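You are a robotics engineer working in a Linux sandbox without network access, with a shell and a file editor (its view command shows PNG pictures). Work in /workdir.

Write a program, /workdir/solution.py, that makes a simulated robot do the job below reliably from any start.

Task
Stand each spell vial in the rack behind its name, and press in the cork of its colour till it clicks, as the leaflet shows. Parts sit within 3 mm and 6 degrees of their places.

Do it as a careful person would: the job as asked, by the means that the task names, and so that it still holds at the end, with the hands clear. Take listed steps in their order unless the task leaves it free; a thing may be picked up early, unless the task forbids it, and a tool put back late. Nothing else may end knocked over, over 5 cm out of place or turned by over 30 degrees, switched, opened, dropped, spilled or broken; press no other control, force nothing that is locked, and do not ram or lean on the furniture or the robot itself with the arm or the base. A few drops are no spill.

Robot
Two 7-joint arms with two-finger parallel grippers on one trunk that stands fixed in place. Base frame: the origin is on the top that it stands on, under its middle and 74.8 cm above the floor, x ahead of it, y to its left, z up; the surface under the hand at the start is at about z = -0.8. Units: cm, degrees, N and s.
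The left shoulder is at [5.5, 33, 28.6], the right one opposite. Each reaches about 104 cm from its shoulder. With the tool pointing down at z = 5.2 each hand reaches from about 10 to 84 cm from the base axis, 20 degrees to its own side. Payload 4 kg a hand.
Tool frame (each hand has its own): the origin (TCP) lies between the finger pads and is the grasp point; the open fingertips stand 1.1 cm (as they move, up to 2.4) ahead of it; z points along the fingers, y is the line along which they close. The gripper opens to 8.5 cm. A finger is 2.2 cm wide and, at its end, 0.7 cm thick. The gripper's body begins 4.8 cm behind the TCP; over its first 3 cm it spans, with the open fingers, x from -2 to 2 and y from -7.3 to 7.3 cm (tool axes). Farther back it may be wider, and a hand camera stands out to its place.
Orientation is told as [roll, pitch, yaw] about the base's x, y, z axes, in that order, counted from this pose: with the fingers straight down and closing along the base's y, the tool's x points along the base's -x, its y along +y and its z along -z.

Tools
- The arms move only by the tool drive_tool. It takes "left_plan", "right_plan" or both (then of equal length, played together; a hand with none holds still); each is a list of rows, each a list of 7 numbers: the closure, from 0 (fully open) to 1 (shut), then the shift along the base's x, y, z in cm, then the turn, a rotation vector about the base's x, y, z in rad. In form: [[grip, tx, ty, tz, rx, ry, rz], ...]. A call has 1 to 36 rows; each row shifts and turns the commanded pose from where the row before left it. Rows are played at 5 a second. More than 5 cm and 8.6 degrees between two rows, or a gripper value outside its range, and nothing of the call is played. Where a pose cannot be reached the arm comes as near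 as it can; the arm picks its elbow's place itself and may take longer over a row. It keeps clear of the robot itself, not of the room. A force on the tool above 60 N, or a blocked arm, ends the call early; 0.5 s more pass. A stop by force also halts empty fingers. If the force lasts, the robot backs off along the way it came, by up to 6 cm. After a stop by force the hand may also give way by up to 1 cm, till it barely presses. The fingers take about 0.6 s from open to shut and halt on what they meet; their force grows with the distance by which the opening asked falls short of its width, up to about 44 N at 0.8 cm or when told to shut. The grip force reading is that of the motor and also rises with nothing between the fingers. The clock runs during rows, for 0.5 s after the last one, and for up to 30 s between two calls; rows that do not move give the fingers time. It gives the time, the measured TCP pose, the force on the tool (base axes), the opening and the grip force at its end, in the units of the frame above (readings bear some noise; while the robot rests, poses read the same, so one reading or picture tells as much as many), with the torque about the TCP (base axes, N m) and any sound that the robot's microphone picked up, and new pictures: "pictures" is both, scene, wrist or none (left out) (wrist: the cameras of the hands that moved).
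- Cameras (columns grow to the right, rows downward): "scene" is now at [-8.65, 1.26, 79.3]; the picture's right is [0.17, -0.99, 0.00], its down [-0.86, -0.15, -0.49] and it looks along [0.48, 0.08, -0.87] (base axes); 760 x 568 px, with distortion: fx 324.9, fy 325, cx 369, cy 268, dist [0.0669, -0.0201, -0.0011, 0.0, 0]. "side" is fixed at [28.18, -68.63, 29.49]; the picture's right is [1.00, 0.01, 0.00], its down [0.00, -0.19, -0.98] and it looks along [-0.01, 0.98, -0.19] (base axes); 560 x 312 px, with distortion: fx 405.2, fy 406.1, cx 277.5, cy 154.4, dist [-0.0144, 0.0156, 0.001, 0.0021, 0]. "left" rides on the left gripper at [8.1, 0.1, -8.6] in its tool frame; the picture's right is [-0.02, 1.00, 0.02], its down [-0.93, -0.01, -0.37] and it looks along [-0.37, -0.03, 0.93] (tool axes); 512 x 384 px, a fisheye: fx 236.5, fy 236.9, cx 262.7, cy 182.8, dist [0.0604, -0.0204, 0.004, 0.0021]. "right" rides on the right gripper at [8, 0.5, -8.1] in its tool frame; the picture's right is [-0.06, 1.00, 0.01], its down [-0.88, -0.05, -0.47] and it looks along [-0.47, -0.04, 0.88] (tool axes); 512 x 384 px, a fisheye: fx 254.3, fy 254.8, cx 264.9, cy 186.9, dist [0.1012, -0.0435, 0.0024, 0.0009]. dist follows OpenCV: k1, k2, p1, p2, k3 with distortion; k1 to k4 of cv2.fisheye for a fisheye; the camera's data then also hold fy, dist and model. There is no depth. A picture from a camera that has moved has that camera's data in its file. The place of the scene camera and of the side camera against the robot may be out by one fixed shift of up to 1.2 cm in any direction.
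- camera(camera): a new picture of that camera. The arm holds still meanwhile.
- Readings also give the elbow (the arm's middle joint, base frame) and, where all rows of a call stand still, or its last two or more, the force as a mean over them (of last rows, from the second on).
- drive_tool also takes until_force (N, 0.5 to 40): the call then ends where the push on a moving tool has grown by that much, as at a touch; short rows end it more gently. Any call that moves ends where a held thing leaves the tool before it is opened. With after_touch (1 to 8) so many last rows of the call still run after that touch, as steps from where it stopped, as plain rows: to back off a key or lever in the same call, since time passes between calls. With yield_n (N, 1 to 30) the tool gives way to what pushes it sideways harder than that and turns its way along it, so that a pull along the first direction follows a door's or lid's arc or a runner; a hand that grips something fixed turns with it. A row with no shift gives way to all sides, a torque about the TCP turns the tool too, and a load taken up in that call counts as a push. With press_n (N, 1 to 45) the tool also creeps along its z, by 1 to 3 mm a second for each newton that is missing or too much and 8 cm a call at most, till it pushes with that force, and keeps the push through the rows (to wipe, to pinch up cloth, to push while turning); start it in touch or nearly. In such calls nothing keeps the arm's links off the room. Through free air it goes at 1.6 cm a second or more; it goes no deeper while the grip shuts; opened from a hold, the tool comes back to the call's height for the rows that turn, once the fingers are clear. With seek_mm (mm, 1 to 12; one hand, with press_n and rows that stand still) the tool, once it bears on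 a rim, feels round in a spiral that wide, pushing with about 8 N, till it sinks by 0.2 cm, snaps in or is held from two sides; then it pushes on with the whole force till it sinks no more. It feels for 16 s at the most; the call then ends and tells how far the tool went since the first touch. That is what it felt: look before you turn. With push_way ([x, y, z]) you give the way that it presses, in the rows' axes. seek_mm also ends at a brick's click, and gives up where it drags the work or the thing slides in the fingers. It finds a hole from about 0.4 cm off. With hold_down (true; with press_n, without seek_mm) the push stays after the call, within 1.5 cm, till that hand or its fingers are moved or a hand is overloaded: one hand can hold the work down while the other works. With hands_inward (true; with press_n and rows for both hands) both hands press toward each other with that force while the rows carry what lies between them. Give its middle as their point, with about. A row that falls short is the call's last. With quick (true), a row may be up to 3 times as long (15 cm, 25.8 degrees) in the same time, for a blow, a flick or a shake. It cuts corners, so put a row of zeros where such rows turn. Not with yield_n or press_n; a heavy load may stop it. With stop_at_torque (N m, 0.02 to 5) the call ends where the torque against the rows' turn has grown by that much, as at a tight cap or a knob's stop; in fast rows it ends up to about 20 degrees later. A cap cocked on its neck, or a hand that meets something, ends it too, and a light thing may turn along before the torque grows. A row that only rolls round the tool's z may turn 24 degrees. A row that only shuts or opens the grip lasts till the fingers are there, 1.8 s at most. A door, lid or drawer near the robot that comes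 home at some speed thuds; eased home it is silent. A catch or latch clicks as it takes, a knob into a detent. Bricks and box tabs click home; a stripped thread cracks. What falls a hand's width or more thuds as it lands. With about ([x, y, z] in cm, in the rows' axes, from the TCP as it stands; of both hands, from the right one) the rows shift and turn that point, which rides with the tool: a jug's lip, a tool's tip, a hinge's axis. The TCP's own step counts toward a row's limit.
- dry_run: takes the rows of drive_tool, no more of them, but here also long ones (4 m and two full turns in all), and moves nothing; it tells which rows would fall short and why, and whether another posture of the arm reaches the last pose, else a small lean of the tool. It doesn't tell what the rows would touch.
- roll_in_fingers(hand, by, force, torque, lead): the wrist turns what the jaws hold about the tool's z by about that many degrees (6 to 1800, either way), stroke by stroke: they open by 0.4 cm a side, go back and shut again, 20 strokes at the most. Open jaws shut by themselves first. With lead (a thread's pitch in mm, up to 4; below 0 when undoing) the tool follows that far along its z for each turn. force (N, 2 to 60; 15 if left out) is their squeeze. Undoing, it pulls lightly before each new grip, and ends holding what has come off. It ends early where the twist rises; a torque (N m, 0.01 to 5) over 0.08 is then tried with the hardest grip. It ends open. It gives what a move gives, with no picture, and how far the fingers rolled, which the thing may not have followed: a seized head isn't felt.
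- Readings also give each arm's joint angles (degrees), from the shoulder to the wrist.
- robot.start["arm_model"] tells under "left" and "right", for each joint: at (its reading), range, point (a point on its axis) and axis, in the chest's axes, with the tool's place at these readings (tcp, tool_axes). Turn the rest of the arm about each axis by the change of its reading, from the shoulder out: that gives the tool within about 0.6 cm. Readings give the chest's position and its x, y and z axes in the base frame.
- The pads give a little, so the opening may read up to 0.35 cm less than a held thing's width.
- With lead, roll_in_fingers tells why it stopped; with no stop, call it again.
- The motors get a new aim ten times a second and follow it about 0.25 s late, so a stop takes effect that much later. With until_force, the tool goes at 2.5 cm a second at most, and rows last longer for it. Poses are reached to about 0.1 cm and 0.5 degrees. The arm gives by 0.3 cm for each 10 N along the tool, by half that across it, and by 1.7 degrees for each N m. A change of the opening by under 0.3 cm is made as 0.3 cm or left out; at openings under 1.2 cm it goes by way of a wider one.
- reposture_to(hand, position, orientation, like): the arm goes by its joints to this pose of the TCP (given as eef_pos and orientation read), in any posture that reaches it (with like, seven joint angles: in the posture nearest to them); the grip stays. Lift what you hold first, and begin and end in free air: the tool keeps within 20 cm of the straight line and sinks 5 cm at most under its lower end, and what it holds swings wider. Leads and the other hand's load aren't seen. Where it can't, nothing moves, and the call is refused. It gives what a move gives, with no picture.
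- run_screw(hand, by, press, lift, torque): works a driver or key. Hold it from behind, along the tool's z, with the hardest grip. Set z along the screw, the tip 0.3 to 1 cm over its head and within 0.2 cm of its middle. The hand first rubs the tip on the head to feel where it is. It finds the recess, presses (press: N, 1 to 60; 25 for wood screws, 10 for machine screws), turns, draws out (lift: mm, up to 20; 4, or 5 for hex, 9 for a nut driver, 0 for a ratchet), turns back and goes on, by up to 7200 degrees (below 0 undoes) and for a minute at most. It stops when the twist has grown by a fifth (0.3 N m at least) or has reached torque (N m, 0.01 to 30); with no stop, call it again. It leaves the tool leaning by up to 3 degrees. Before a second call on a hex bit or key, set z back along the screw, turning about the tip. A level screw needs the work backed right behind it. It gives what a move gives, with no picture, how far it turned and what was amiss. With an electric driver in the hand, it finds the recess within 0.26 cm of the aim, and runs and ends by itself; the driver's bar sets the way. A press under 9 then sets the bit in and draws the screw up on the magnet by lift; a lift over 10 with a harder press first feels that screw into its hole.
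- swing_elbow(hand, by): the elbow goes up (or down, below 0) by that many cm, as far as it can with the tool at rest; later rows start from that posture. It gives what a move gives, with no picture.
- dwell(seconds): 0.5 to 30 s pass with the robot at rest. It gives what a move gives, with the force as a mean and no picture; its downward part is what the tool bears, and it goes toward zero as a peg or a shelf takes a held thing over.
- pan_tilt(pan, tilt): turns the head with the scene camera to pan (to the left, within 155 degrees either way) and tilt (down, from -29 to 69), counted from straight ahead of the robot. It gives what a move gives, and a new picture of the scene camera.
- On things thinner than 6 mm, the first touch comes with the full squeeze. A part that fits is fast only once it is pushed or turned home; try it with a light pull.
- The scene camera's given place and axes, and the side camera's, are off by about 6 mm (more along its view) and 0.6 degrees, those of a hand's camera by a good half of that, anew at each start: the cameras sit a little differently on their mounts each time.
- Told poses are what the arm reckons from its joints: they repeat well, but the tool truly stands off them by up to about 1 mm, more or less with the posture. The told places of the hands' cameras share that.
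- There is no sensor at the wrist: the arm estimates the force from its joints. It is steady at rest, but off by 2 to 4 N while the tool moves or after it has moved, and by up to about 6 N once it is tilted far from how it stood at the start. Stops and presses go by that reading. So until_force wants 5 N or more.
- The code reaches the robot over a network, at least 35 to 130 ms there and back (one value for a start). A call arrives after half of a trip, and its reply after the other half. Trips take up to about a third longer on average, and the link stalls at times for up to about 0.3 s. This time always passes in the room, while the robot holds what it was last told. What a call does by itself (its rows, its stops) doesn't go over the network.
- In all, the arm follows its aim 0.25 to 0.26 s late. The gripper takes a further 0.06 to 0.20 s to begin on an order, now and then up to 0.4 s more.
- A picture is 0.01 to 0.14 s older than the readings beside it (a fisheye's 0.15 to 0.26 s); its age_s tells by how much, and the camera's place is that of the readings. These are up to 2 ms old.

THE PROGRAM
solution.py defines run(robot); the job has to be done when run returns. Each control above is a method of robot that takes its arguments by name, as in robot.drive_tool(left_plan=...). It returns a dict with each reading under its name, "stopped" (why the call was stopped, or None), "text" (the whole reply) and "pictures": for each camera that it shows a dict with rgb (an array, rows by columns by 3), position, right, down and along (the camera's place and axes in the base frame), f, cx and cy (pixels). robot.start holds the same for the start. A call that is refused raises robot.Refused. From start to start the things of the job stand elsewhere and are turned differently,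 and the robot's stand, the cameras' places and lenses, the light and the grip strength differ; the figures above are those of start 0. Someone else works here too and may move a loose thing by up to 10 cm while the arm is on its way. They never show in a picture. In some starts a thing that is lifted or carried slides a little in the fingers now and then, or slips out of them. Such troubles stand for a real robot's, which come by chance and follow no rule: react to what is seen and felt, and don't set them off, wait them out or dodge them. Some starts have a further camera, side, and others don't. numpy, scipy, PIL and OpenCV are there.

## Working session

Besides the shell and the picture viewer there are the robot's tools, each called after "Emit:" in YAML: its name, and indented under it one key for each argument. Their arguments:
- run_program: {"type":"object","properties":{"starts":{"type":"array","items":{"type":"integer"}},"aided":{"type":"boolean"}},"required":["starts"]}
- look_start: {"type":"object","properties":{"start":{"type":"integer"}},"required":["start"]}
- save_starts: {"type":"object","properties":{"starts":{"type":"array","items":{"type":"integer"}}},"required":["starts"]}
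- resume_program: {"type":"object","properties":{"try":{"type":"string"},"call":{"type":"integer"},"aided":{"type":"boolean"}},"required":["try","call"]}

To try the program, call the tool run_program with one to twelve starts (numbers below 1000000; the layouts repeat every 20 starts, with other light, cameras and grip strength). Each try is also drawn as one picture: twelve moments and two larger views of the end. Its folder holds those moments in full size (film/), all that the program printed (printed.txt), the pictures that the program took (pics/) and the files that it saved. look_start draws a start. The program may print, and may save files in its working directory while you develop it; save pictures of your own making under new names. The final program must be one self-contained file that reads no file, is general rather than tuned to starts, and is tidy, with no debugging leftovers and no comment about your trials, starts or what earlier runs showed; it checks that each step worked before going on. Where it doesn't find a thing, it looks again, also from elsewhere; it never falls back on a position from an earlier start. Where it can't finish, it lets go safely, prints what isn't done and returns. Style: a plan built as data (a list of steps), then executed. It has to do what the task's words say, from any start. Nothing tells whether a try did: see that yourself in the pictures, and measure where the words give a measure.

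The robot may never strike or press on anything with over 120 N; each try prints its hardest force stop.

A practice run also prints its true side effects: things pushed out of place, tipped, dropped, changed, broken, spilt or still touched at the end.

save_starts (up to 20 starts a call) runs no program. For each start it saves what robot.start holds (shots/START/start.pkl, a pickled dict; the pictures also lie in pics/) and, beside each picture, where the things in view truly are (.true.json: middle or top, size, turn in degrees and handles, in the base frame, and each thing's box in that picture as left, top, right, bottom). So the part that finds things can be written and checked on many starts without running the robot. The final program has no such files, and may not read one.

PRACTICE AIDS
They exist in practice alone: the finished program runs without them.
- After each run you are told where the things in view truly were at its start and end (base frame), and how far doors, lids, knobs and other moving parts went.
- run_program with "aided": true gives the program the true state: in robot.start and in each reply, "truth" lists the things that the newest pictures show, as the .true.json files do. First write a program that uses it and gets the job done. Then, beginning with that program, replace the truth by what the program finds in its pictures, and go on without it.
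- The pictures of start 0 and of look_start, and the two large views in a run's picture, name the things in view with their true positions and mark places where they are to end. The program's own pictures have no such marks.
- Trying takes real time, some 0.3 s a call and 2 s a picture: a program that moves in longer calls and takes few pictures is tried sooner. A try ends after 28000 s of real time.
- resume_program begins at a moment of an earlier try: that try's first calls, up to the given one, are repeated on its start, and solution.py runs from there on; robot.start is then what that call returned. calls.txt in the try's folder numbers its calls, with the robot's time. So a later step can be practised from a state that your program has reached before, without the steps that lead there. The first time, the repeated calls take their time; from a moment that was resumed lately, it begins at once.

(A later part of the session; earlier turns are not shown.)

View /workdir/pics/m1.png

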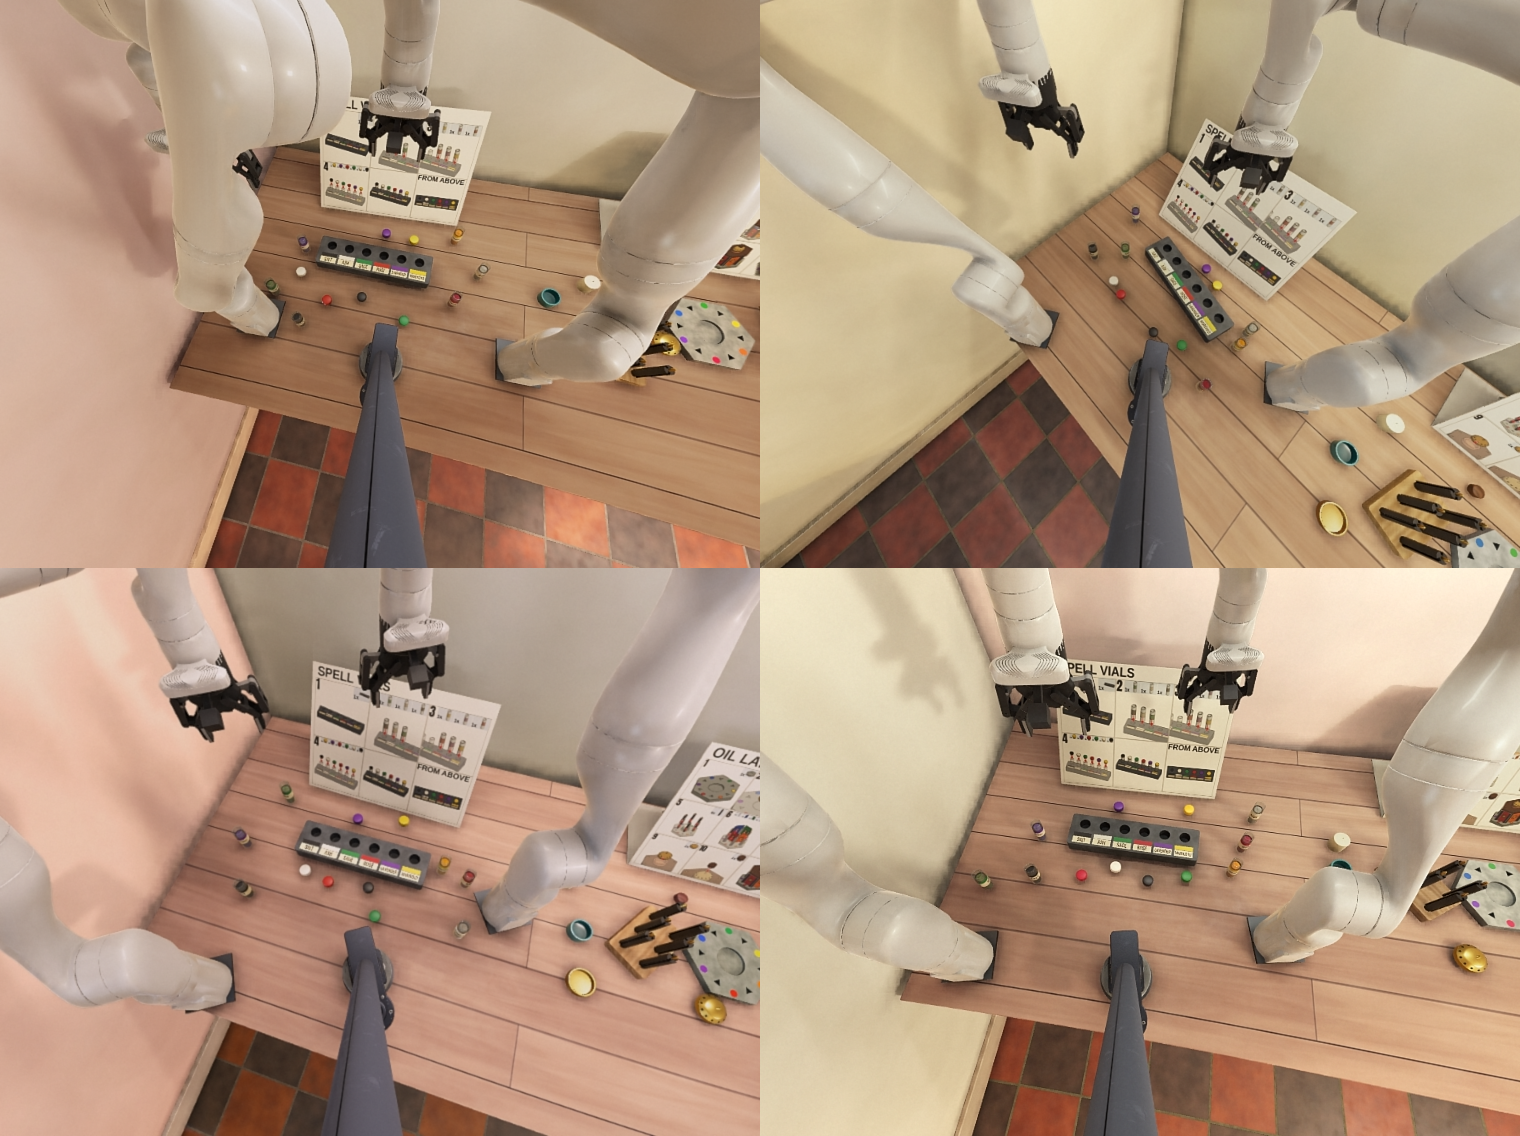

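View /workdir/pics/m2.png

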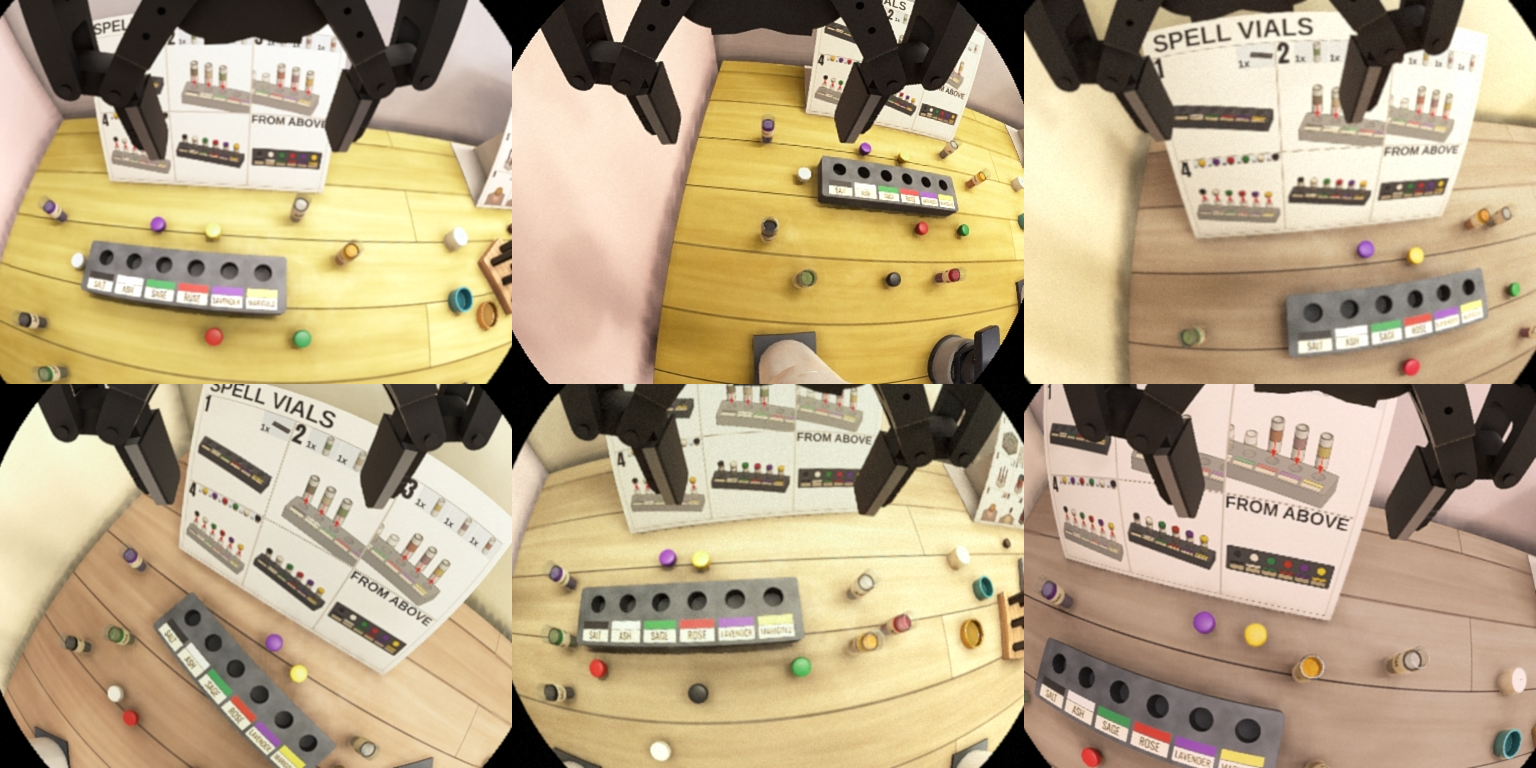

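```bash
mkdir -p /workdir/dev && cd /workdir && cat > dev/base.py <<'EOF'
import numpy as np, cv2, pickle
from scipy.spatial.transform import Rotation as Rot
R0=np.diag([-1.,1.,-1.])
def rpy(r,p,y): return Rot.from_euler('xyz',[r,p,y],degrees=True)
class Rob:
    def __init__(s,robot):
        s.r=robot; s.last=robot.start
        s.pos={h:np.array(s.last[h+'_eef_pos'],float) for h in('left','right')}
        s.rot={h:rpy(*s.last[h+'_orientation']) for h in('left','right')}
        s.grip={'left':0.,'right':0.}
    def rows(s,h,way,step=4.5,ang=8):
        p,r=s.pos[h],s.rot[h]; g=s.grip[h]; out=[]
        for w in way:
            q=np.array(w[0],float) if w[0] is not None else p
            t=w[1] if len(w)>1 and w[1] is not None else r
            g=w[2] if len(w)>2 and w[2] is not None else g
            st=w[3] if len(w)>3 else step
            rv=(t*r.inv()).as_rotvec()
            n=max(1,int(np.ceil(max(np.linalg.norm(q-p)/st,np.degrees(np.linalg.norm(rv))/ang))))
            out+= [[g,*((q-p)/n),*(rv/n)]]*n
            p,r=q,t
        return [[float(x) for x in o] for o in out],p,r,g
    def go(s,h,way,show=True,**kw):
        rows,p,r,g=s.rows(h,way)
        pics=kw.pop('pictures',None)
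        while rows:
            c,rows=rows[:36],rows[36:]
            k=dict(kw)
            if not rows and pics: k['pictures']=pics
            s.last=s.r.drive_tool(**{h+'_plan':c},**k)
        s.pos[h],s.rot[h],s.grip[h]=p,r,g
        if show: s.show(h)
        return s.last
    def sync(s,h):
        s.pos[h]=np.array(s.last[h+'_eef_pos'],float); s.rot[h]=rpy(*s.last[h+'_orientation'])
    def show(s,h):
        L=s.last
        print(L['time'],h,'cmd',s.pos[h].round(2),'at',L[h+'_eef_pos'],L[h+'_orientation'],'F',L[h+'_contact_force'],'gap',L[h+'_finger_gap'],L[h+'_grasp_force'],'q',L[h+'_joint angles'],L['stopped'])
EOF
cat dev/base.py > solution.py; cat >> solution.py <<'EOF'
def run(robot):
    R=Rob(robot)
    print(robot.start.get('truth'))
    print([m for m in dir(robot) if not m.startswith('_')])
    h='right'
    r=R.go(h,[([44,5,24],rpy(0,-45,-7))],pictures='wrist')
    print(r['text']); print(r.keys())
    R.go(h,[([50,15,24],rpy(0,-55,-7))],pictures='wrist')
    R.go(h,[([52,4,25],rpy(0,-60,-7))],pictures='wrist')
    R.go(h,[([50,-8,25],rpy(0,-60,-7))],pictures='wrist')
    R.go(h,[([48,-8,14],rpy(0,-50,-7))],pictures='wrist')
    R.go(h,[([50,4,14],rpy(0,-50,-7))],pictures='wrist')
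    R.go(h,[([52,18,14],rpy(0,-50,-7))],pictures='wrist')
    R.go(h,[([38,10,16],rpy(0,0,-7))],pictures='wrist')
    R.go(h,[([38,10,8],rpy(0,0,-7))],pictures='wrist')
    R.go(h,[([38,10,12],),([38.4,-16.5,12],rpy(0,0,0))],pictures='wrist')
    R.go(h,[([38.4,-16.5,5],rpy(0,0,0))],pictures='wrist')
    robot.camera(camera='side')
    R.go(h,[([38.4,-16.5,12],),([46.6,-9.9,12],)],pictures='wrist')
    R.go(h,[([46.6,-9.9,5],)],pictures='wrist')
    R.go(h,[([46.6,-9.9,12],),([26.7,-8.1,12],)],pictures='wrist')
    R.go(h,[([26.7,-8.1,3],)],pictures='wrist')
    R.go(h,[([26.7,-8.1,8],),([26.7,-8.1,4],rpy(0,-25,0))],pictures='wrist')
    R.go(h,[([26.7,-8.1,20],rpy(0,0,0))],pictures='both')
    d=robot.dry_run(right_plan=[[0,-22,-4,-14,0,0,0]])
    print(d)
    d=robot.dry_run(right_plan=[[0,10,0,0,0,0,0],[0,0,0,0,0,0,1.5],[0,0,0,0,0,0,1.5],[0,0,0,0,0,0,-3],[0,0,0,0,0,0,-1.5]])
    print(d)
EOF
```

```text
(no output)
```

Emit:
run_program:
  starts: [0]
  aided: true

```text
start 0: the program ran to its end; ended at 27 s after 20 calls; force stops 0; side effects: none; picture: runs/002_start0/film.png
truly, at the start (base frame, cm): salt vial middle [28.2, 35.5, 2.9], turned -138.0 degrees; ash vial middle [46.6, -9.9, 2.9], turned -94.0 degrees; sage vial middle [20.3, 30.4, 2.9], turned 67.0 degrees; rose vial middle [17.6, 1.4, 2.9], turned 91.0 degrees; lavender vial middle [48.6, 35.0, 2.9], turned -146.0 degrees; marigold vial middle [38.4, -16.5, 2.9], turned 162.0 degrees; black cork middle [18.8, 13.3, 0.4], turned -99.0 degrees; white cork middle [39.6, 28.3, 0.4], turned -112.0 degrees; green cork middle [26.7, -8.1, 0.4], turned -114.0 degrees; red cork middle [27.9, 4.6, 0.4], turned -86.0 degrees; purple cork middle [46.1, 13.9, 0.4], turned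 -90.0 degrees; yellow cork middle [44.5, 4.4, 0.4], turned 30.0 degrees; vial rack middle [36.7, 9.5, 1.0], turned -97.0 degrees; leaflet middle [63.5, 3.8, 12.4], turned -97.0 degrees
truly, at the end (base frame, cm): salt vial middle [28.2, 35.5, 2.9], turned -138.0 degrees; ash vial middle [46.6, -9.9, 2.9], turned -94.0 degrees; sage vial middle [20.3, 30.4, 2.9], turned 67.0 degrees; rose vial middle [17.6, 1.4, 2.9], turned 91.0 degrees; lavender vial middle [48.6, 35.0, 2.9], turned -146.0 degrees; marigold vial middle [38.4, -16.5, 2.9], turned 162.0 degrees; black cork middle [18.8, 13.3, 0.4], turned -99.0 degrees; white cork middle [39.6, 28.3, 0.4], turned -112.0 degrees; green cork middle [26.7, -8.1, 0.4], turned -114.0 degrees; red cork middle [27.9, 4.6, 0.4], turned -86.0 degrees; purple cork middle [46.1, 13.9, 0.4], turned -90.0 degrees; yellow cork middle [44.5, 4.4, 0.4], turned 30.0 degrees; vial rack middle [36.7, 9.5, 1.0], turned -97.0 degrees; candle cup middle [27.1, -39.3, 0.4], turned -102.0 degrees; leaflet middle [63.5, 3.8, 12.4], turned -97.0 degrees; votive candle middle [38.8, -42.0, 0.9], turned -64.0 degrees

{'stopped': None, 'text': 'right hand would fall short: row 3, 4 (row 3: joint 6, 7 at its end (1 is at the shoulder); short by 0.1 cm and 64.0 degrees; another posture of the arm reaches the last pose)', 'right hand would fall short': 'row 3, 4 (row 3: joint 6, 7 at its end (1 is at the shoulder); short by 0.1 cm and 64.0 degrees; another posture of the arm reaches the last pose)', 'truth': [{'name': 'salt vial', 'centre': [28.2, 35.5, 2.9], 'size': [2.5, 2.5, 7.5], 'yaw': -138.0, 'tilt': 0, 'foot_top_z': [-0.8, 6.7]}, {'name': 'ash vial', 'centre': [46.6, -9.9, 2.9], 'size': [2.5, 2.5, 7.5], 'yaw': -94.0, 'tilt': 0, 'foot_top_z':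 [-0.8, 6.7]}, {'name': 'sage vial', 'centre': [20.3, 30.4, 2.9], 'size': [2.5, 2.5, 7.5], 'yaw': 67.0, 'tilt': 0, 'foot_top_z': [-0.8, 6.7]}, {'name': 'rose vial', 'centre': [17.6, 1.4, 2.9], 'size': [2.5, 2.5, 7.5], 'yaw': 91.0, 'tilt': 0, 'foot_top_z': [-0.8, 6.7]}, {'name': 'lavender vial', 'centre': [48.6, 35.0, 2.9], 'size': [2.5, 2.5, 7.5], 'yaw': -146.0, 'tilt': 0, 'foot_top_z': [-0.8, 6.7]}, {'name': 'marigold vial', 'centre': [38.4, -16.5, 2.9], 'size': [2.5, 2.5, 7.5], 'yaw': 162.0, 'tilt': 0, 'foot_top_z': [-0.8, 6.7]}, {'name': 'black cork', 'centre': [18.8, 13.3, 0.4], 'size': [2.6, 2.6, 2.4], 'yaw': -99.0, 'tilt': 0, 'foot_top_z': [-0.8, 1.6]}, {'name': 'white cork', 'centre': [39.6, 28.3, 0.4], 'size': [2.6, 2.6, 2.4], 'yaw': -112.0, 'tilt': 0, 'foot_top_z': [-0.8, 1.6]}, {'name': 'green cork', 'centre': [26.7, -8.1, 0.4], 'size': [2.6, 2.6, 2.4], 'yaw': -114.0, 'tilt': 0, 'foot_top_z': [-0.8, 1.6]}, {'name': 'red cork', 'centre': [27.9, 4.6, 0.4], 'size': [2.6, 2.6, 2.4], 'yaw': -86.0, 'tilt': 0, 'foot_top_z': [-0.8, 1.6]}, {'name': 'purple cork', 'centre': [46.1, 13.9, 0.4], 'size': [2.6, 2.6, 2.4], 'yaw': -90.0, 'tilt': 0, 'foot_top_z': [-0.8, 1.6]}, {'name': 'yellow cork', 'centre': [44.5, 4.4, 0.4], 'size': [2.6, 2.6, 2.4], 'yaw': 30.0, 'tilt': 0, 'foot_top_z': [-0.8, 1.6]}, {'name': 'vial rack', 'centre': [36.7, 9.5, 1.0], 'size': [32.0, 8.5, 3.6], 'yaw': -97.0, 'tilt': 0, 'foot_top_z': [-0.8, 2.8]}, {'name': 'candle cup', 'centre': [27.1, -39.3, 0.4], 'size': [4.7, 4.7, 2.4], 'yaw': -102.0, 'tilt': 0, 'foot_top_z': [-0.8, 1.6]}, {'name': 'leaflet', 'centre': [63.5, 3.8, 12.4], 'size': [42.0, 19.3, 26.5], 'yaw': -97.0, 'tilt': 0, 'foot_top_z': [-0.8, 25.7]}, {'name': 'votive candle', 'centre': [38.8, -42.0, 0.9], 'size': [3.8, 3.8, 3.5], 'yaw': -64.0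, 'tilt': 0, 'foot_top_z': [-0.8, 2.7]}], 'pictures': {}}
```

```bash
cd /workdir/runs/002_start0; ls . pics && cut -c1-330 printed.txt | head -60; cat calls.txt | cut -c1-200 | head -8
cat > /workdir/dev/mont.py <<'EOF'
import sys,cv2,numpy as np
out,cols,scale=sys.argv[1],int(sys.argv[2]),float(sys.argv[3])
ims=[]
for f in sys.argv[4:]:
    im=cv2.imread(f)
    if f.endswith(('left.png','right.png')): im=im[::-1,::-1].copy()
    if ims: im=cv2.resize(im,ims[0].shape[1::-1],interpolation=cv2.INTER_CUBIC)
    else: im=cv2.resize(im,None,fx=scale,fy=scale,interpolation=cv2.INTER_CUBIC if scale>=1 else cv2.INTER_AREA)
    cv2.putText(im,f.split('/')[-1][:-4],(4,14),0,0.5,(0,255,0),1)
    ims.append(im)
while len(ims)%cols: ims.append(ims[0]*0)
cv2.imwrite(out,np.vstack([np.hstack(ims[i:i+cols]) for i in range(0,len(ims),cols)]))
EOF
python3 /workdir/dev/mont.py /workdir/pics/a.png 3 1 $(ls pics/*right.png | head -9); python3 /workdir/dev/mont.py /workdir/pics/b.png 3 1 $(ls pics/*right.png | tail -n +10) pics/*side.png
```

```text
.:
calls.txt
film
film.png
pics
printed.txt
solution.py

pics:
000_left.json
000_left.png
000_right.json
000_right.png
000_scene.json
000_scene.png
000_side.json
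000_side.png
001_right.json
001_right.png
002_right.json
002_right.png
003_right.json
003_right.png
004_right.json
004_right.png
006_right.json
006_right.png
007_right.json
007_right.png
008_right.json
008_right.png
009_right.json
009_right.png
011_right.json
011_right.png
012_right.json
012_right.png
013_right.json
013_right.png
015_side.json
015_side.png
016_right.json
016_right.png
017_right.json
017_right.png
018_right.json
018_right.png
019_right.json
019_right.png
021_right.json
021_right.png
022_right.json
022_right.png
022_scene.json
022_scene.png
[{'name': 'salt vial', 'centre': [28.2, 35.5, 2.9], 'size': [2.5, 2.5, 7.5], 'yaw': -138.0, 'tilt': 0, 'foot_top_z': [-0.8, 6.7]}, {'name': 'ash vial', 'centre': [46.6, -9.9, 2.9], 'size': [2.5, 2.5, 7.5], 'yaw': -94.0, 'tilt': 0, 'foot_top_z': [-0.8, 6.7]}, {'name': 'sage vial', 'centre': [20.3, 30.4, 2.9], 'size': [2.5, 2.5, 7
['Refused', 'start']
2.0 right cmd [44.  5. 24.] at [43.96, 4.99, 23.96] [0.1, -44.9, -7.1] F [-0.7, -1.6, -2.9] gap 8.53 0.0 q [84.9, 28.6, 24.3, 102.5, 46.2, 45.3, 76.3] None
time: 2.0
left_eef_pos: [26.43, 37.63, 31.31]
left_orientation: [-0.1, 0.0, 0.2]
left_contact_force: [0.0, 0.0, 0.0]
left_ft_torque: [-0.01, 0.0, -0.02]
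left_finger_gap: 8.53
left_grasp_force: 0.0
left_joint angles: [-87.1, -23.7, -46.0, 115.5, -17.1, 81.9, -134.1]
left_elbow: [4.4, 15.71, 66.91]
right_eef_pos: [43.96, 4.99, 23.96]
right_orientation: [0.1, -44.9, -7.1]
right_contact_force: [-0.7, -1.6, -2.9]
right_ft_torque: [0.37, -0.44, 0.25]
right_finger_gap: 8.53
right_grasp_force: 0.0
right_joint angles: [84.9, 28.6, 24.3, 102.5, 46.2, 45.3, 76.3]
right_elbow: [8.4, -12.7, 65.41]
right joints allow a turn about the tool's z of: [200.0, -110.0]
chest position: [-0.0, 0.0, 28.59]
chest axes: [[1.0, 0.0, 0.0], [0.0, 1.0, 0.0], [0.0, 0.0, 1.0]]
head pan, tilt: [9.8, 60.7]
dict_keys(['stopped', 'text', 'time', 'left_eef_pos', 'left_orientation', 'left_contact_force', 'left_ft_torque', 'left_finger_gap', 'left_grasp_force', 'left_joint angles', 'left_elbow', 'right_eef_pos', 'right_orientation', 'right_contact_force', 'right_ft_torque', 'right_finger_gap', 'right_grasp_force', 'right_joint angles',
3.2 right cmd [50. 15. 24.] at [50.03, 15.0, 23.95] [-0.3, -54.9, -7.2] F [-1.3, -3.3, -2.7] gap 8.53 0.1 q [83.6, 44.3, 24.8, 81.7, 48.1, 51.0, 75.3] None
4.4 right cmd [52.  4. 25.] at [51.99, 3.97, 24.99] [0.2, -59.7, -7.1] F [-0.7, -2.1, -3.2] gap 8.53 0.0 q [88.5, 37.2, 36.9, 104.5, 64.4, 37.0, 59.4] None
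5.6 right cmd [50. -8. 25.] at [49.9, -8.01, 25.01] [0.2, -59.7, -7.1] F [-1.1, -2.4, -3.1] gap 8.53 0.1 q [94.3, 28.9, 48.9, 126.1, 89.0, 28.9, 37.5] None
7.0 right cmd [48. -8. 14.] at [47.95, -8.04, 13.91] [-0.3, -49.9, -6.8] F [0.0, -2.3, -2.7] gap 8.53 0.0 q [86.3, 39.3, 41.8, 128.5, 103.3, 19.3, 15.9] None
8.4 right cmd [50.  4. 14.] at [50.0, 3.93, 13.93] [-0.5, -49.9, -7.0] F [-0.9, -2.3, -3.6] gap 8.53 0.0 q [80.7, 43.5, 27.1, 106.1, 64.6, 31.5, 53.4] None
10.0 right cmd [52. 18. 14.] at [52.0, 17.93, 13.89] [-0.3, -49.9, -6.9] F [-1.6, -3.0, -2.7] gap 8.53 0.0 q [75.0, 54.1, 15.0, 75.3, 50.7, 48.8, 71.5] None
12.0 right cmd [38. 10. 16.] at [37.99, 9.98, 16.07] [0.1, -0.1, -6.7] F [0.0, 0.9, 0.0] gap 8.53 0.1 q [43.9, 39.1, -16.3, 79.9, 11.6, 62.5, 111.1] None
13.0 right cmd [38. 10.  8.] at [38.0, 10.02, 8.03] [0.0, 0.0, -6.8] F [-0.2, -0.6, -0.2] gap 8.53 0.1 q [44.3, 45.3, -15.5, 84.7, 13.9, 51.8, 109.2] None
15.7 right cmd [ 38.4 -16.5  12. ] at [38.43, -16.45, 12.0] [0.0, 0.1, -0.1] F [0.2, -0.1, -0.9] gap 8.53 0.1 q [11.9, 24.8, -19.7, 117.0, 12.5, 40.3, 140.3] None
17.4 right cmd [ 38.4 -16.5   5. ] at [38.41, -16.51, 5.02] [0.0, 0.1, -0.1] F [-1.9, -0.8, -0.1] gap 8.53 0.1 q [15.4, 33.6, -15.4, 120.9, 18.4, 27.7, 135.2] None
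19.1 right cmd [46.6 -9.9 12. ] at [46.59, -9.88, 12.01] [-0.1, 0.3, -0.1] F [-0.4, 0.0, -0.3] gap 8.53 0.1 q [17.0, 35.2, -19.0, 97.1, 14.1, 50.3, 137.9] None
20.1 right cmd [46.6 -9.9  5. ] at [46.65, -9.94, 4.97] [0.0, 0.1, -0.1] F [0.1, -0.9, 0.0] gap 8.53 0.1 q [19.3, 41.8, -15.6, 100.8, 16.2, 39.7, 136.3] None
22.1 right cmd [26.7 -8.1 12. ] at [26.67, -8.14, 12.03] [0.0, -0.2, -0.1] F [0.0, -0.4, -0.1] gap 8.53 0.1 q [33.3, 20.7, -21.3, 124.2, 12.6, 36.9, 116.5] None
23.1 right cmd [26.7 -8.1  3. ] at [26.67, -8.14, 3.05] [0.0, 0.2, -0.1] F [-1.1, -0.3, 0.7] gap 8.53 0.1 q [40.1, 33.8, -13.1, 129.0, 21.9, 19.3, 108.0] None
25.3 right cmd [26.7 -8.1  4. ] at [26.69, -8.13, 4.03] [0.0, -24.7, -0.2] F [0.7, -0.3, -0.8] gap 8.53 0.1 q [102.9, 39.8, 42.5, 142.4, 40.5, -3.8, 69.3] None
27.2 right cmd [26.7 -8.1 20. ] at [26.63, -8.2, 20.0] [0.1, 0.0, 0.0] F [-0.1, -0.1, -0.8] gap 8.53 0.1 q [35.3, 10.8, -17.1, 117.0, 3.9, 52.7, 125.6] None
{'stopped': None, 'text': 'right hand would fall short: row 1 (row 1: joint 4 at its end (1 is at the shoulder); short by 3.0 cm and 0.0 degrees; no clear posture reaches the last pose from here; it does with the tool turned by [-15.0, 0.0, 0.0] degrees about the base axes)', 'right hand would fall short': 'row 1 (row 1: joint 4
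{'stopped': None, 'text': 'right hand would fall short: row 3, 4 (row 3: joint 6, 7 at its end (1 is at the shoulder); short by 0.1 cm and 64.0 degrees; another posture of the arm reaches the last pose)', 'right hand would fall short': 'row 3, 4 (row 3: joint 6, 7 at its end (1 is at the shoulder); short by 0.1 cm and 64.0 degre
1 2.0 s drive_tool
2 3.2 s drive_tool
3 4.4 s drive_tool
4 5.6 s drive_tool
5 7.0 s drive_tool
6 8.4 s drive_tool
7 10.0 s drive_tool
8 12.0 s drive_tool
```

View /workdir/pics/a.png

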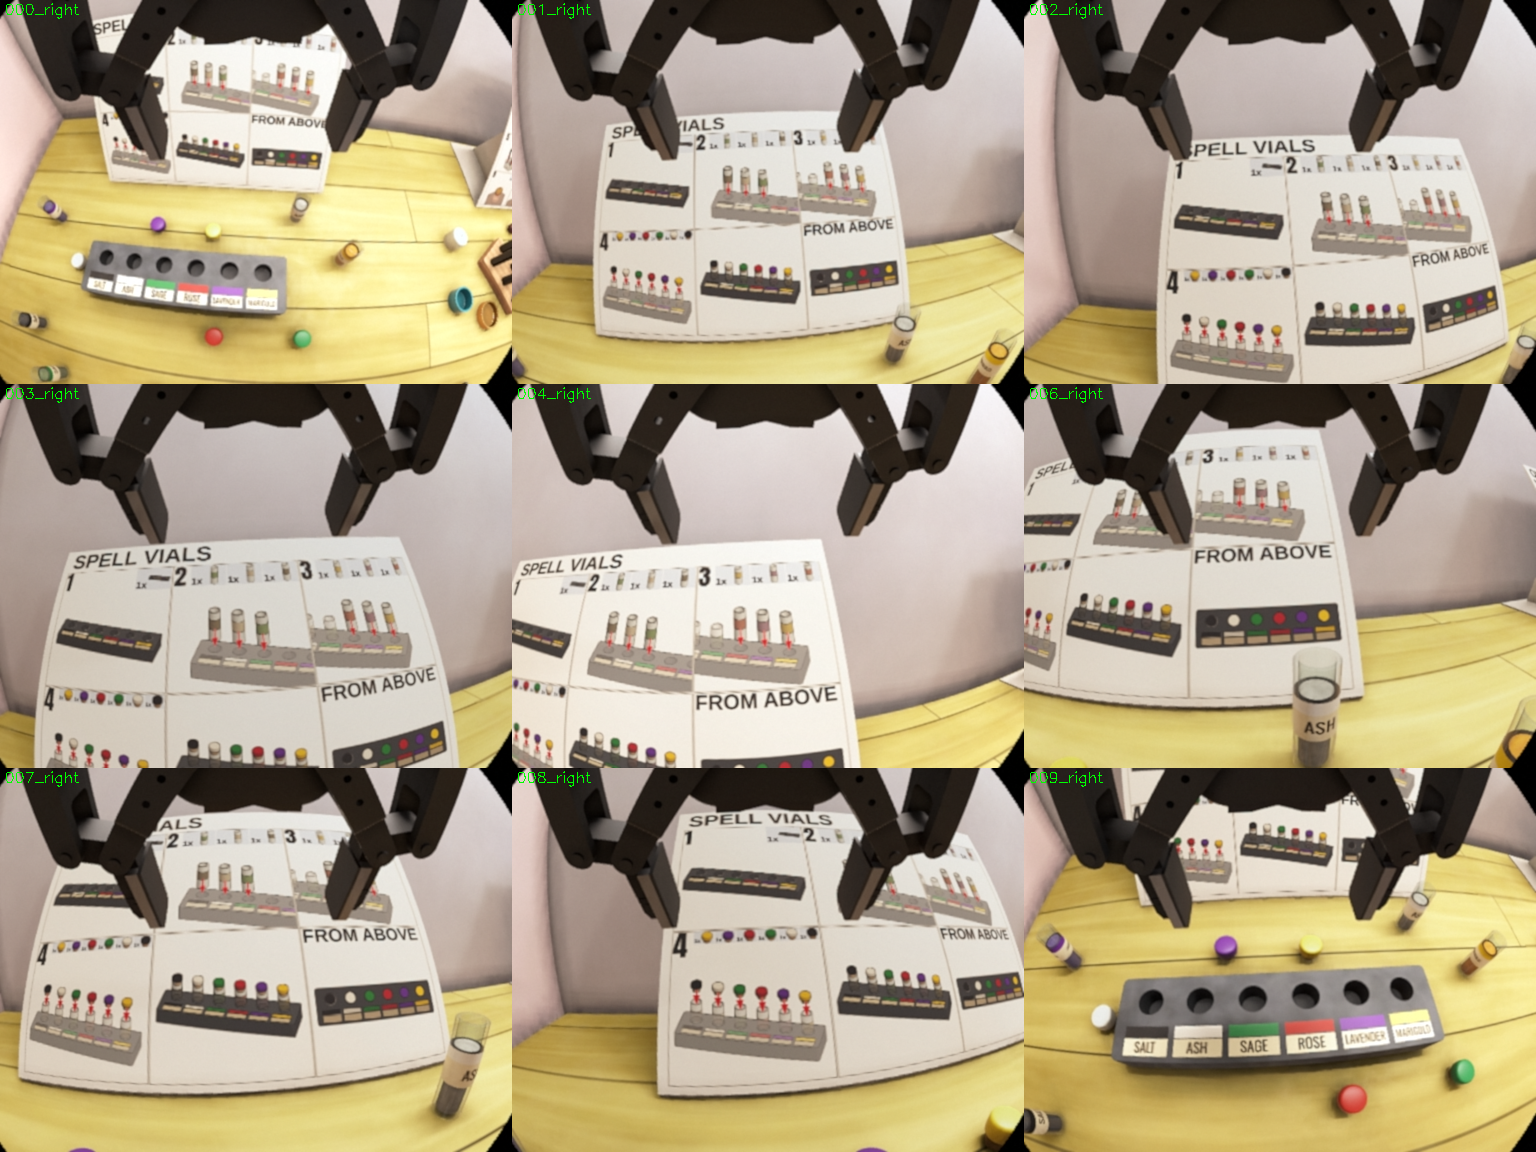

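View /workdir/pics/b.png

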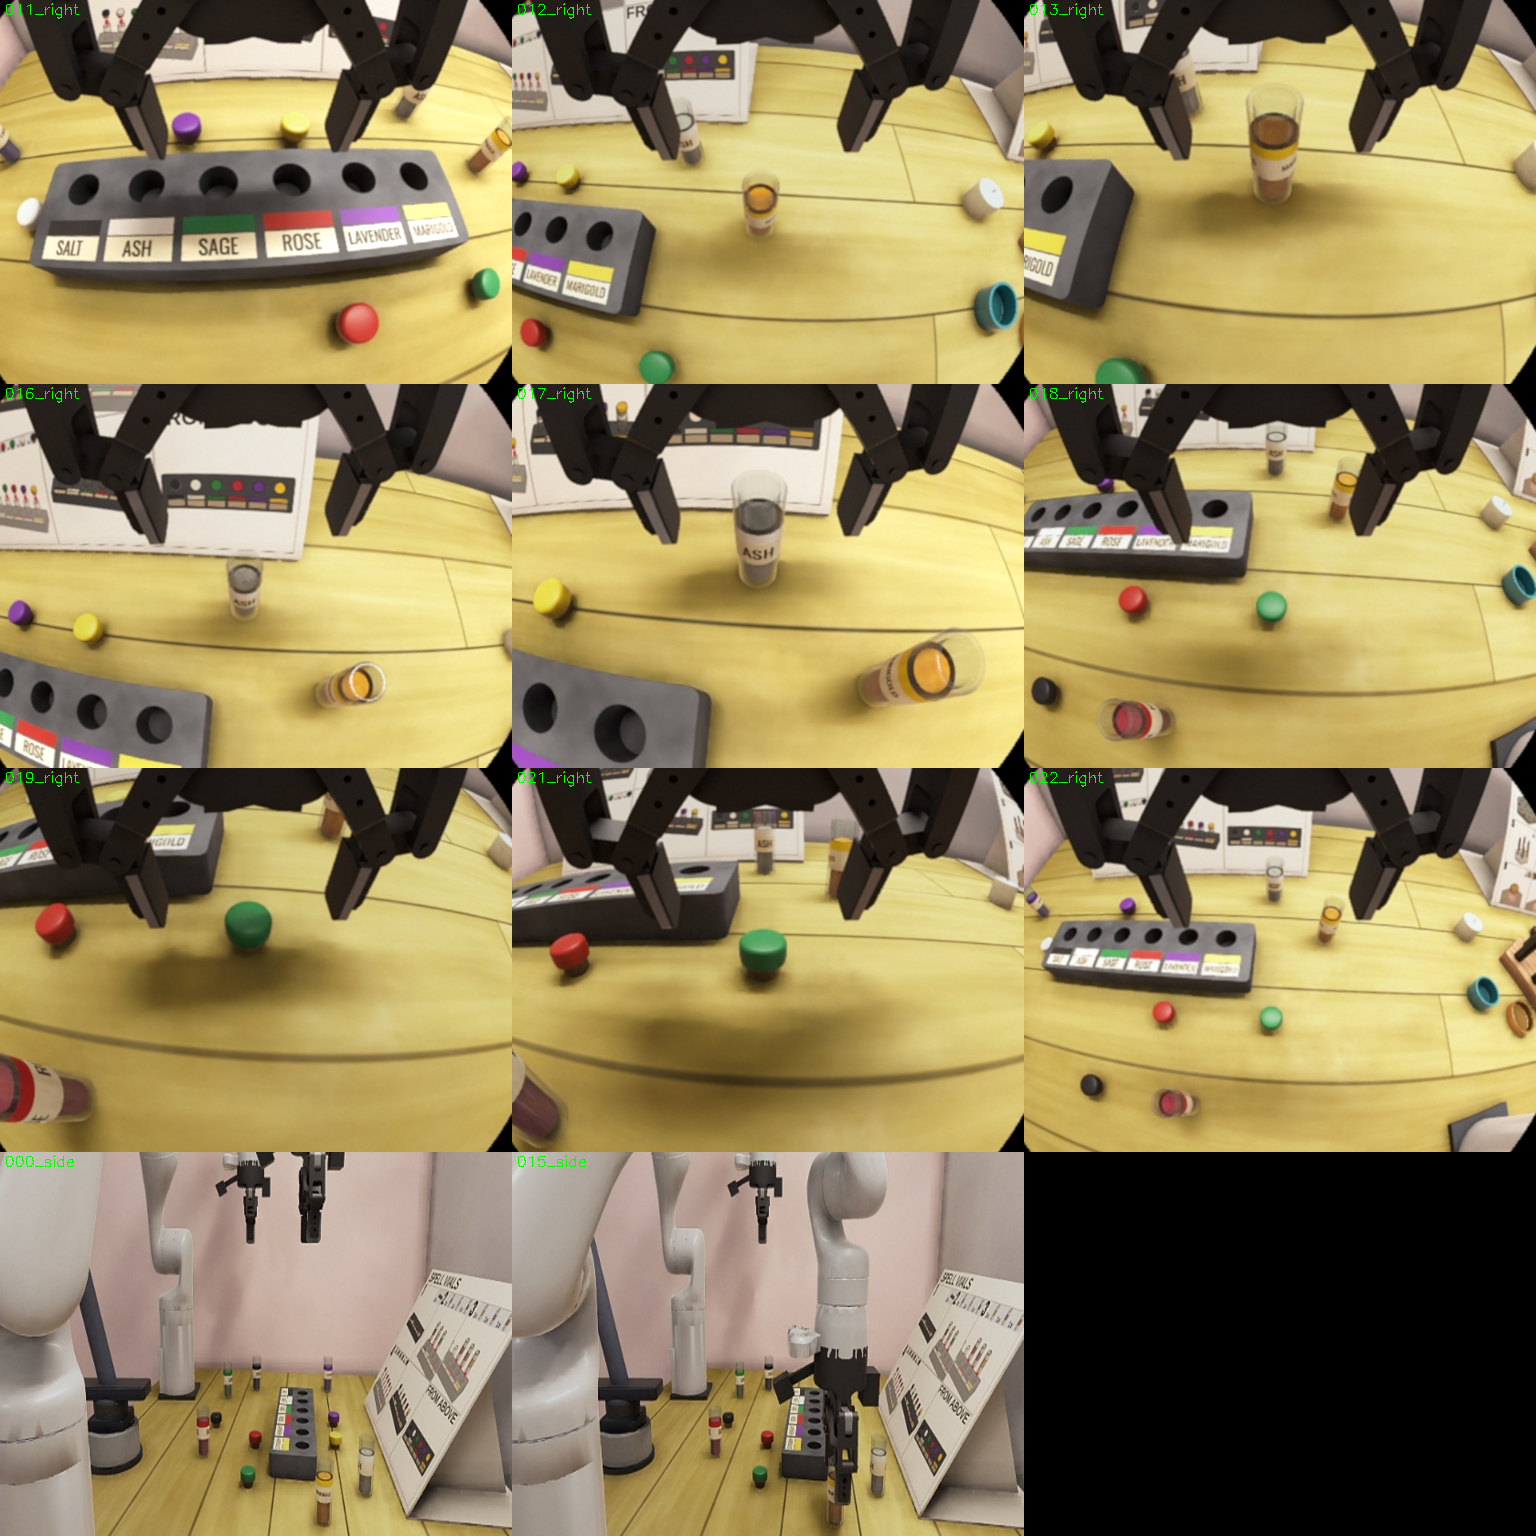

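```bash
cd /workdir/runs/002_start0 && python3 -c "
import cv2,numpy as np
def c(f,x0,y0,x1,y1,flip=True):
    im=cv2.imread('pics/'+f+'.png')
    if flip: im=im[::-1,::-1]
    return cv2.resize(im[y0:y1,x0:x1],(750,500),interpolation=cv2.INTER_CUBIC)
cv2.imwrite('/workdir/pics/a.png',np.vstack([np.hstack([c('003_right',170,165,425,335),c('007_right',20,140,320,340)]),np.hstack([c('013_right',160,75,370,215),c('021_right',170,130,320,230)])]))
"; grep -o "'text': '[^']*'" printed.txt
```

```text
'text': 'right hand would fall short: row 1 (row 1: joint 4 at its end (1 is at the shoulder); short by 3.0 cm and 0.0 degrees; no clear posture reaches the last pose from here; it does with the tool turned by [-15.0, 0.0, 0.0] degrees about the base axes)'
'text': 'right hand would fall short: row 3, 4 (row 3: joint 6, 7 at its end (1 is at the shoulder); short by 0.1 cm and 64.0 degrees; another posture of the arm reaches the last pose)'
```

View /workdir/pics/a.png

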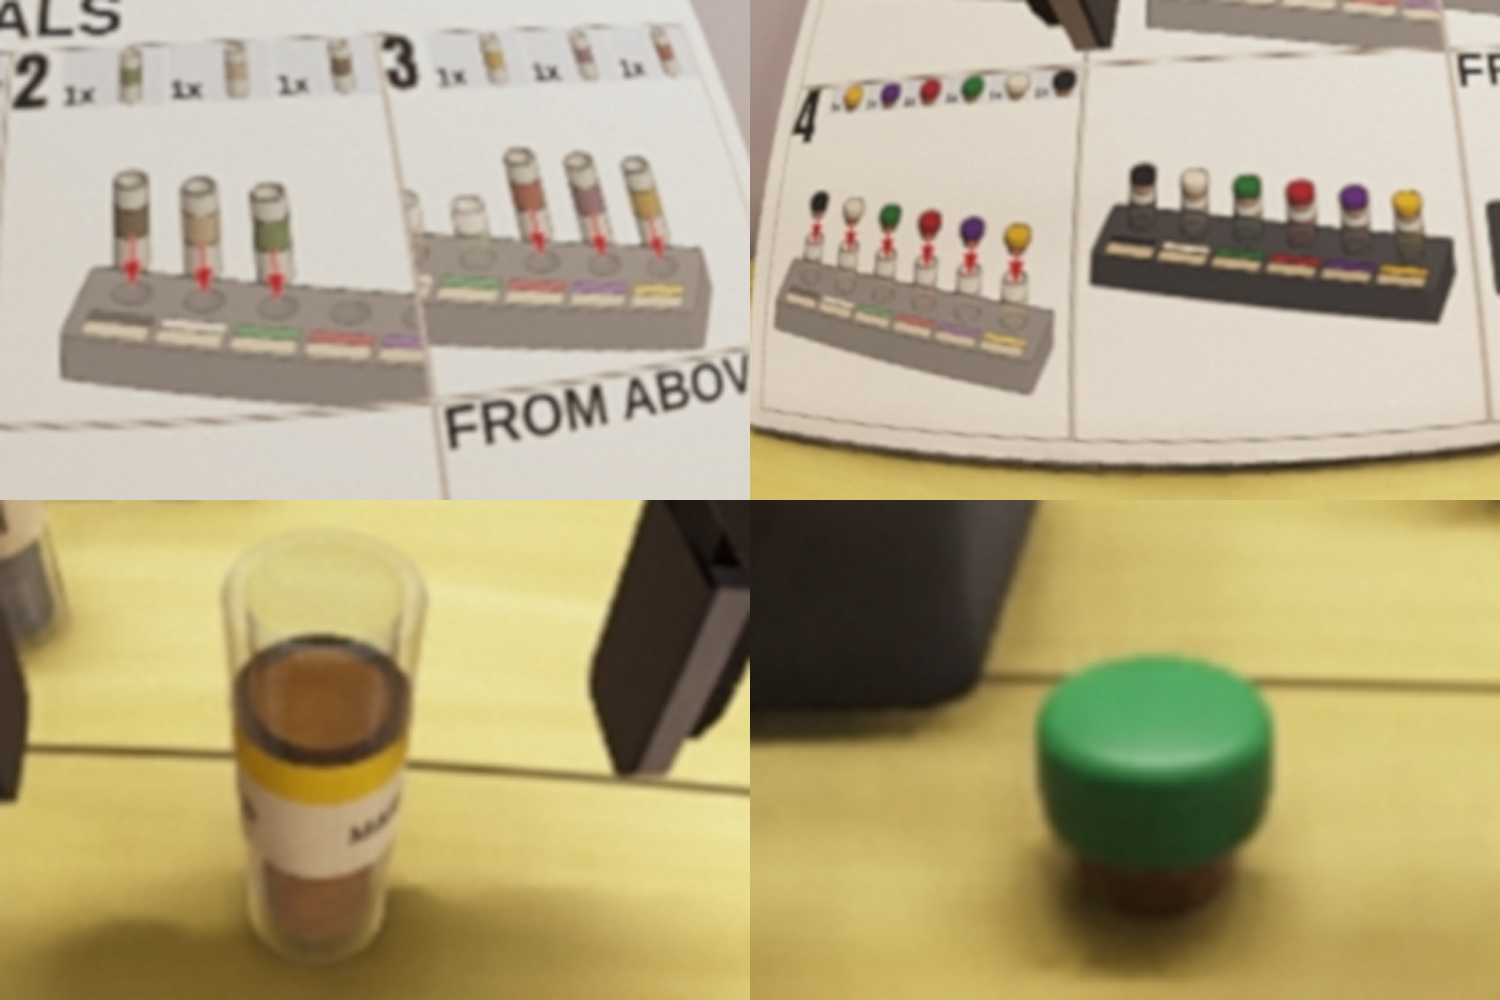

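View /workdir/runs/002_start0/film.png

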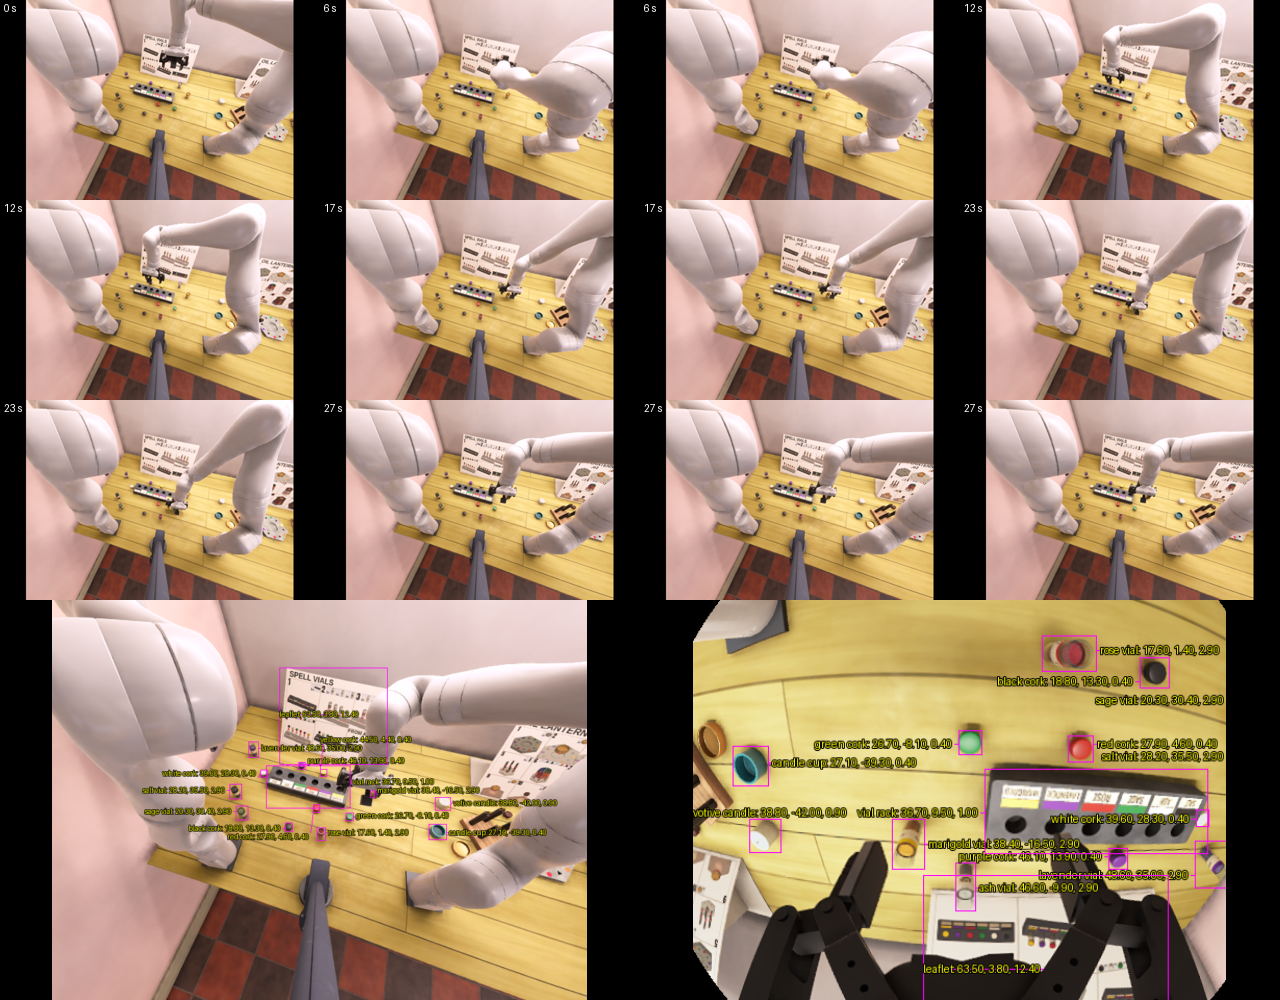

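```bash
cd /workdir && cat > dev/cam.py <<'EOF'
import numpy as np, cv2, json, pickle
class View:
    def __init__(s,d):
        s.rgb=np.asarray(d['rgb']).astype(np.float32); s.p=np.array(d['position'],float)
        M=np.array([d['right'],d['down'],d['along']],float).T
        u,_,vt=np.linalg.svd(M); s.R=u@vt
        s.f=np.array([d['f'],d['fy']]); s.c=np.array([d['cx'],d['cy']]); s.k=np.array(d['dist'],float); s.fish=d['model']=='fisheye'
    def project(s,P):
        q=(np.asarray(P,float)-s.p)@s.R
        k=s.k
        if s.fish:
            r=np.hypot(q[...,0],q[...,1])+1e-12; t=np.arctan2(r,q[...,2]); t2=t*t
            d=t*(1+t2*(k[0]+t2*(k[1]+t2*(k[2]+t2*k[3]))))
            return q[...,:2]*(d/r)[...,None]*s.f+s.c
        x=q[...,0]/q[...,2];y=q[...,1]/q[...,2];r2=x*x+y*y
        g=1+r2*(k[0]+r2*(k[1]+r2*k[4]))
        return np.stack([x*g+2*k[2]*x*y+k[3]*(r2+2*x*x),y*g+k[2]*(r2+2*y*y)+2*k[3]*x*y],-1)*s.f+s.c
    def ray(s,uv):
        K=np.array([[s.f[0],0,s.c[0]],[0,s.f[1],s.c[1]],[0,0,1]])
        uv=np.asarray(uv,float).reshape(-1,1,2)
        n=(cv2.fisheye.undistortPoints(uv,K,s.k) if s.fish else cv2.undistortPoints(uv,K,s.k))[:,0]
        d=np.c_[n,np.ones(len(n))]@s.R.T
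        return d/np.linalg.norm(d,axis=1,keepdims=True)
    def onz(s,uv,z):
        d=s.ray(uv); return s.p+d*((z-s.p[2])/d[:,2])[:,None]
    def sample(s,P):
        uv=s.project(P).astype(np.float32)
        return cv2.remap(s.rgb,uv[...,0],uv[...,1],cv2.INTER_CUBIC)
def load(path):
    d=json.load(open(path+'.json')); d['rgb']=cv2.imread(path+'.png')[...,::-1]; return d
def truth(i):
    import glob
    th={}
    for f in glob.glob(f'/workdir/shots/{i}/pics/*.true.json'):
        for t in json.load(open(f))['things']: th[t['name']]=t
    return th
def save(p,im): cv2.imwrite('/workdir/pics/'+p,np.clip(im,0,255).astype(np.uint8)[...,::-1])
EOF
cat > dev/t1.py <<'EOF'
from cam import *
out=[]
for n in ('011','009'):
    v=View(load(f'/workdir/runs/002_start0/pics/{n}_right'))
    a=np.radians(-97); ex=np.array([np.cos(a),np.sin(a),0]); ey=np.array([-np.sin(a),np.cos(a),0])
    u,w=np.meshgrid(np.arange(-18,18,.025),np.arange(6,-6,-.025))
    im=np.clip(v.sample(np.array([36.7,9.5,2.8])+u[...,None]*ex+w[...,None]*ey),0,255)
    im=(255*(im/255)**.7).astype(np.uint8).copy()
    for x in range(-17,18): 
        for y in range(-5,6): cv2.circle(im,((x+18)*40,(6-y)*40),1 if x%5 or y else 3,(0,255,255),-1)
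    out.append(im)
save('a.png',np.vstack(out))
EOF
cd dev && python3 t1.py
```

```text
(no output)
```

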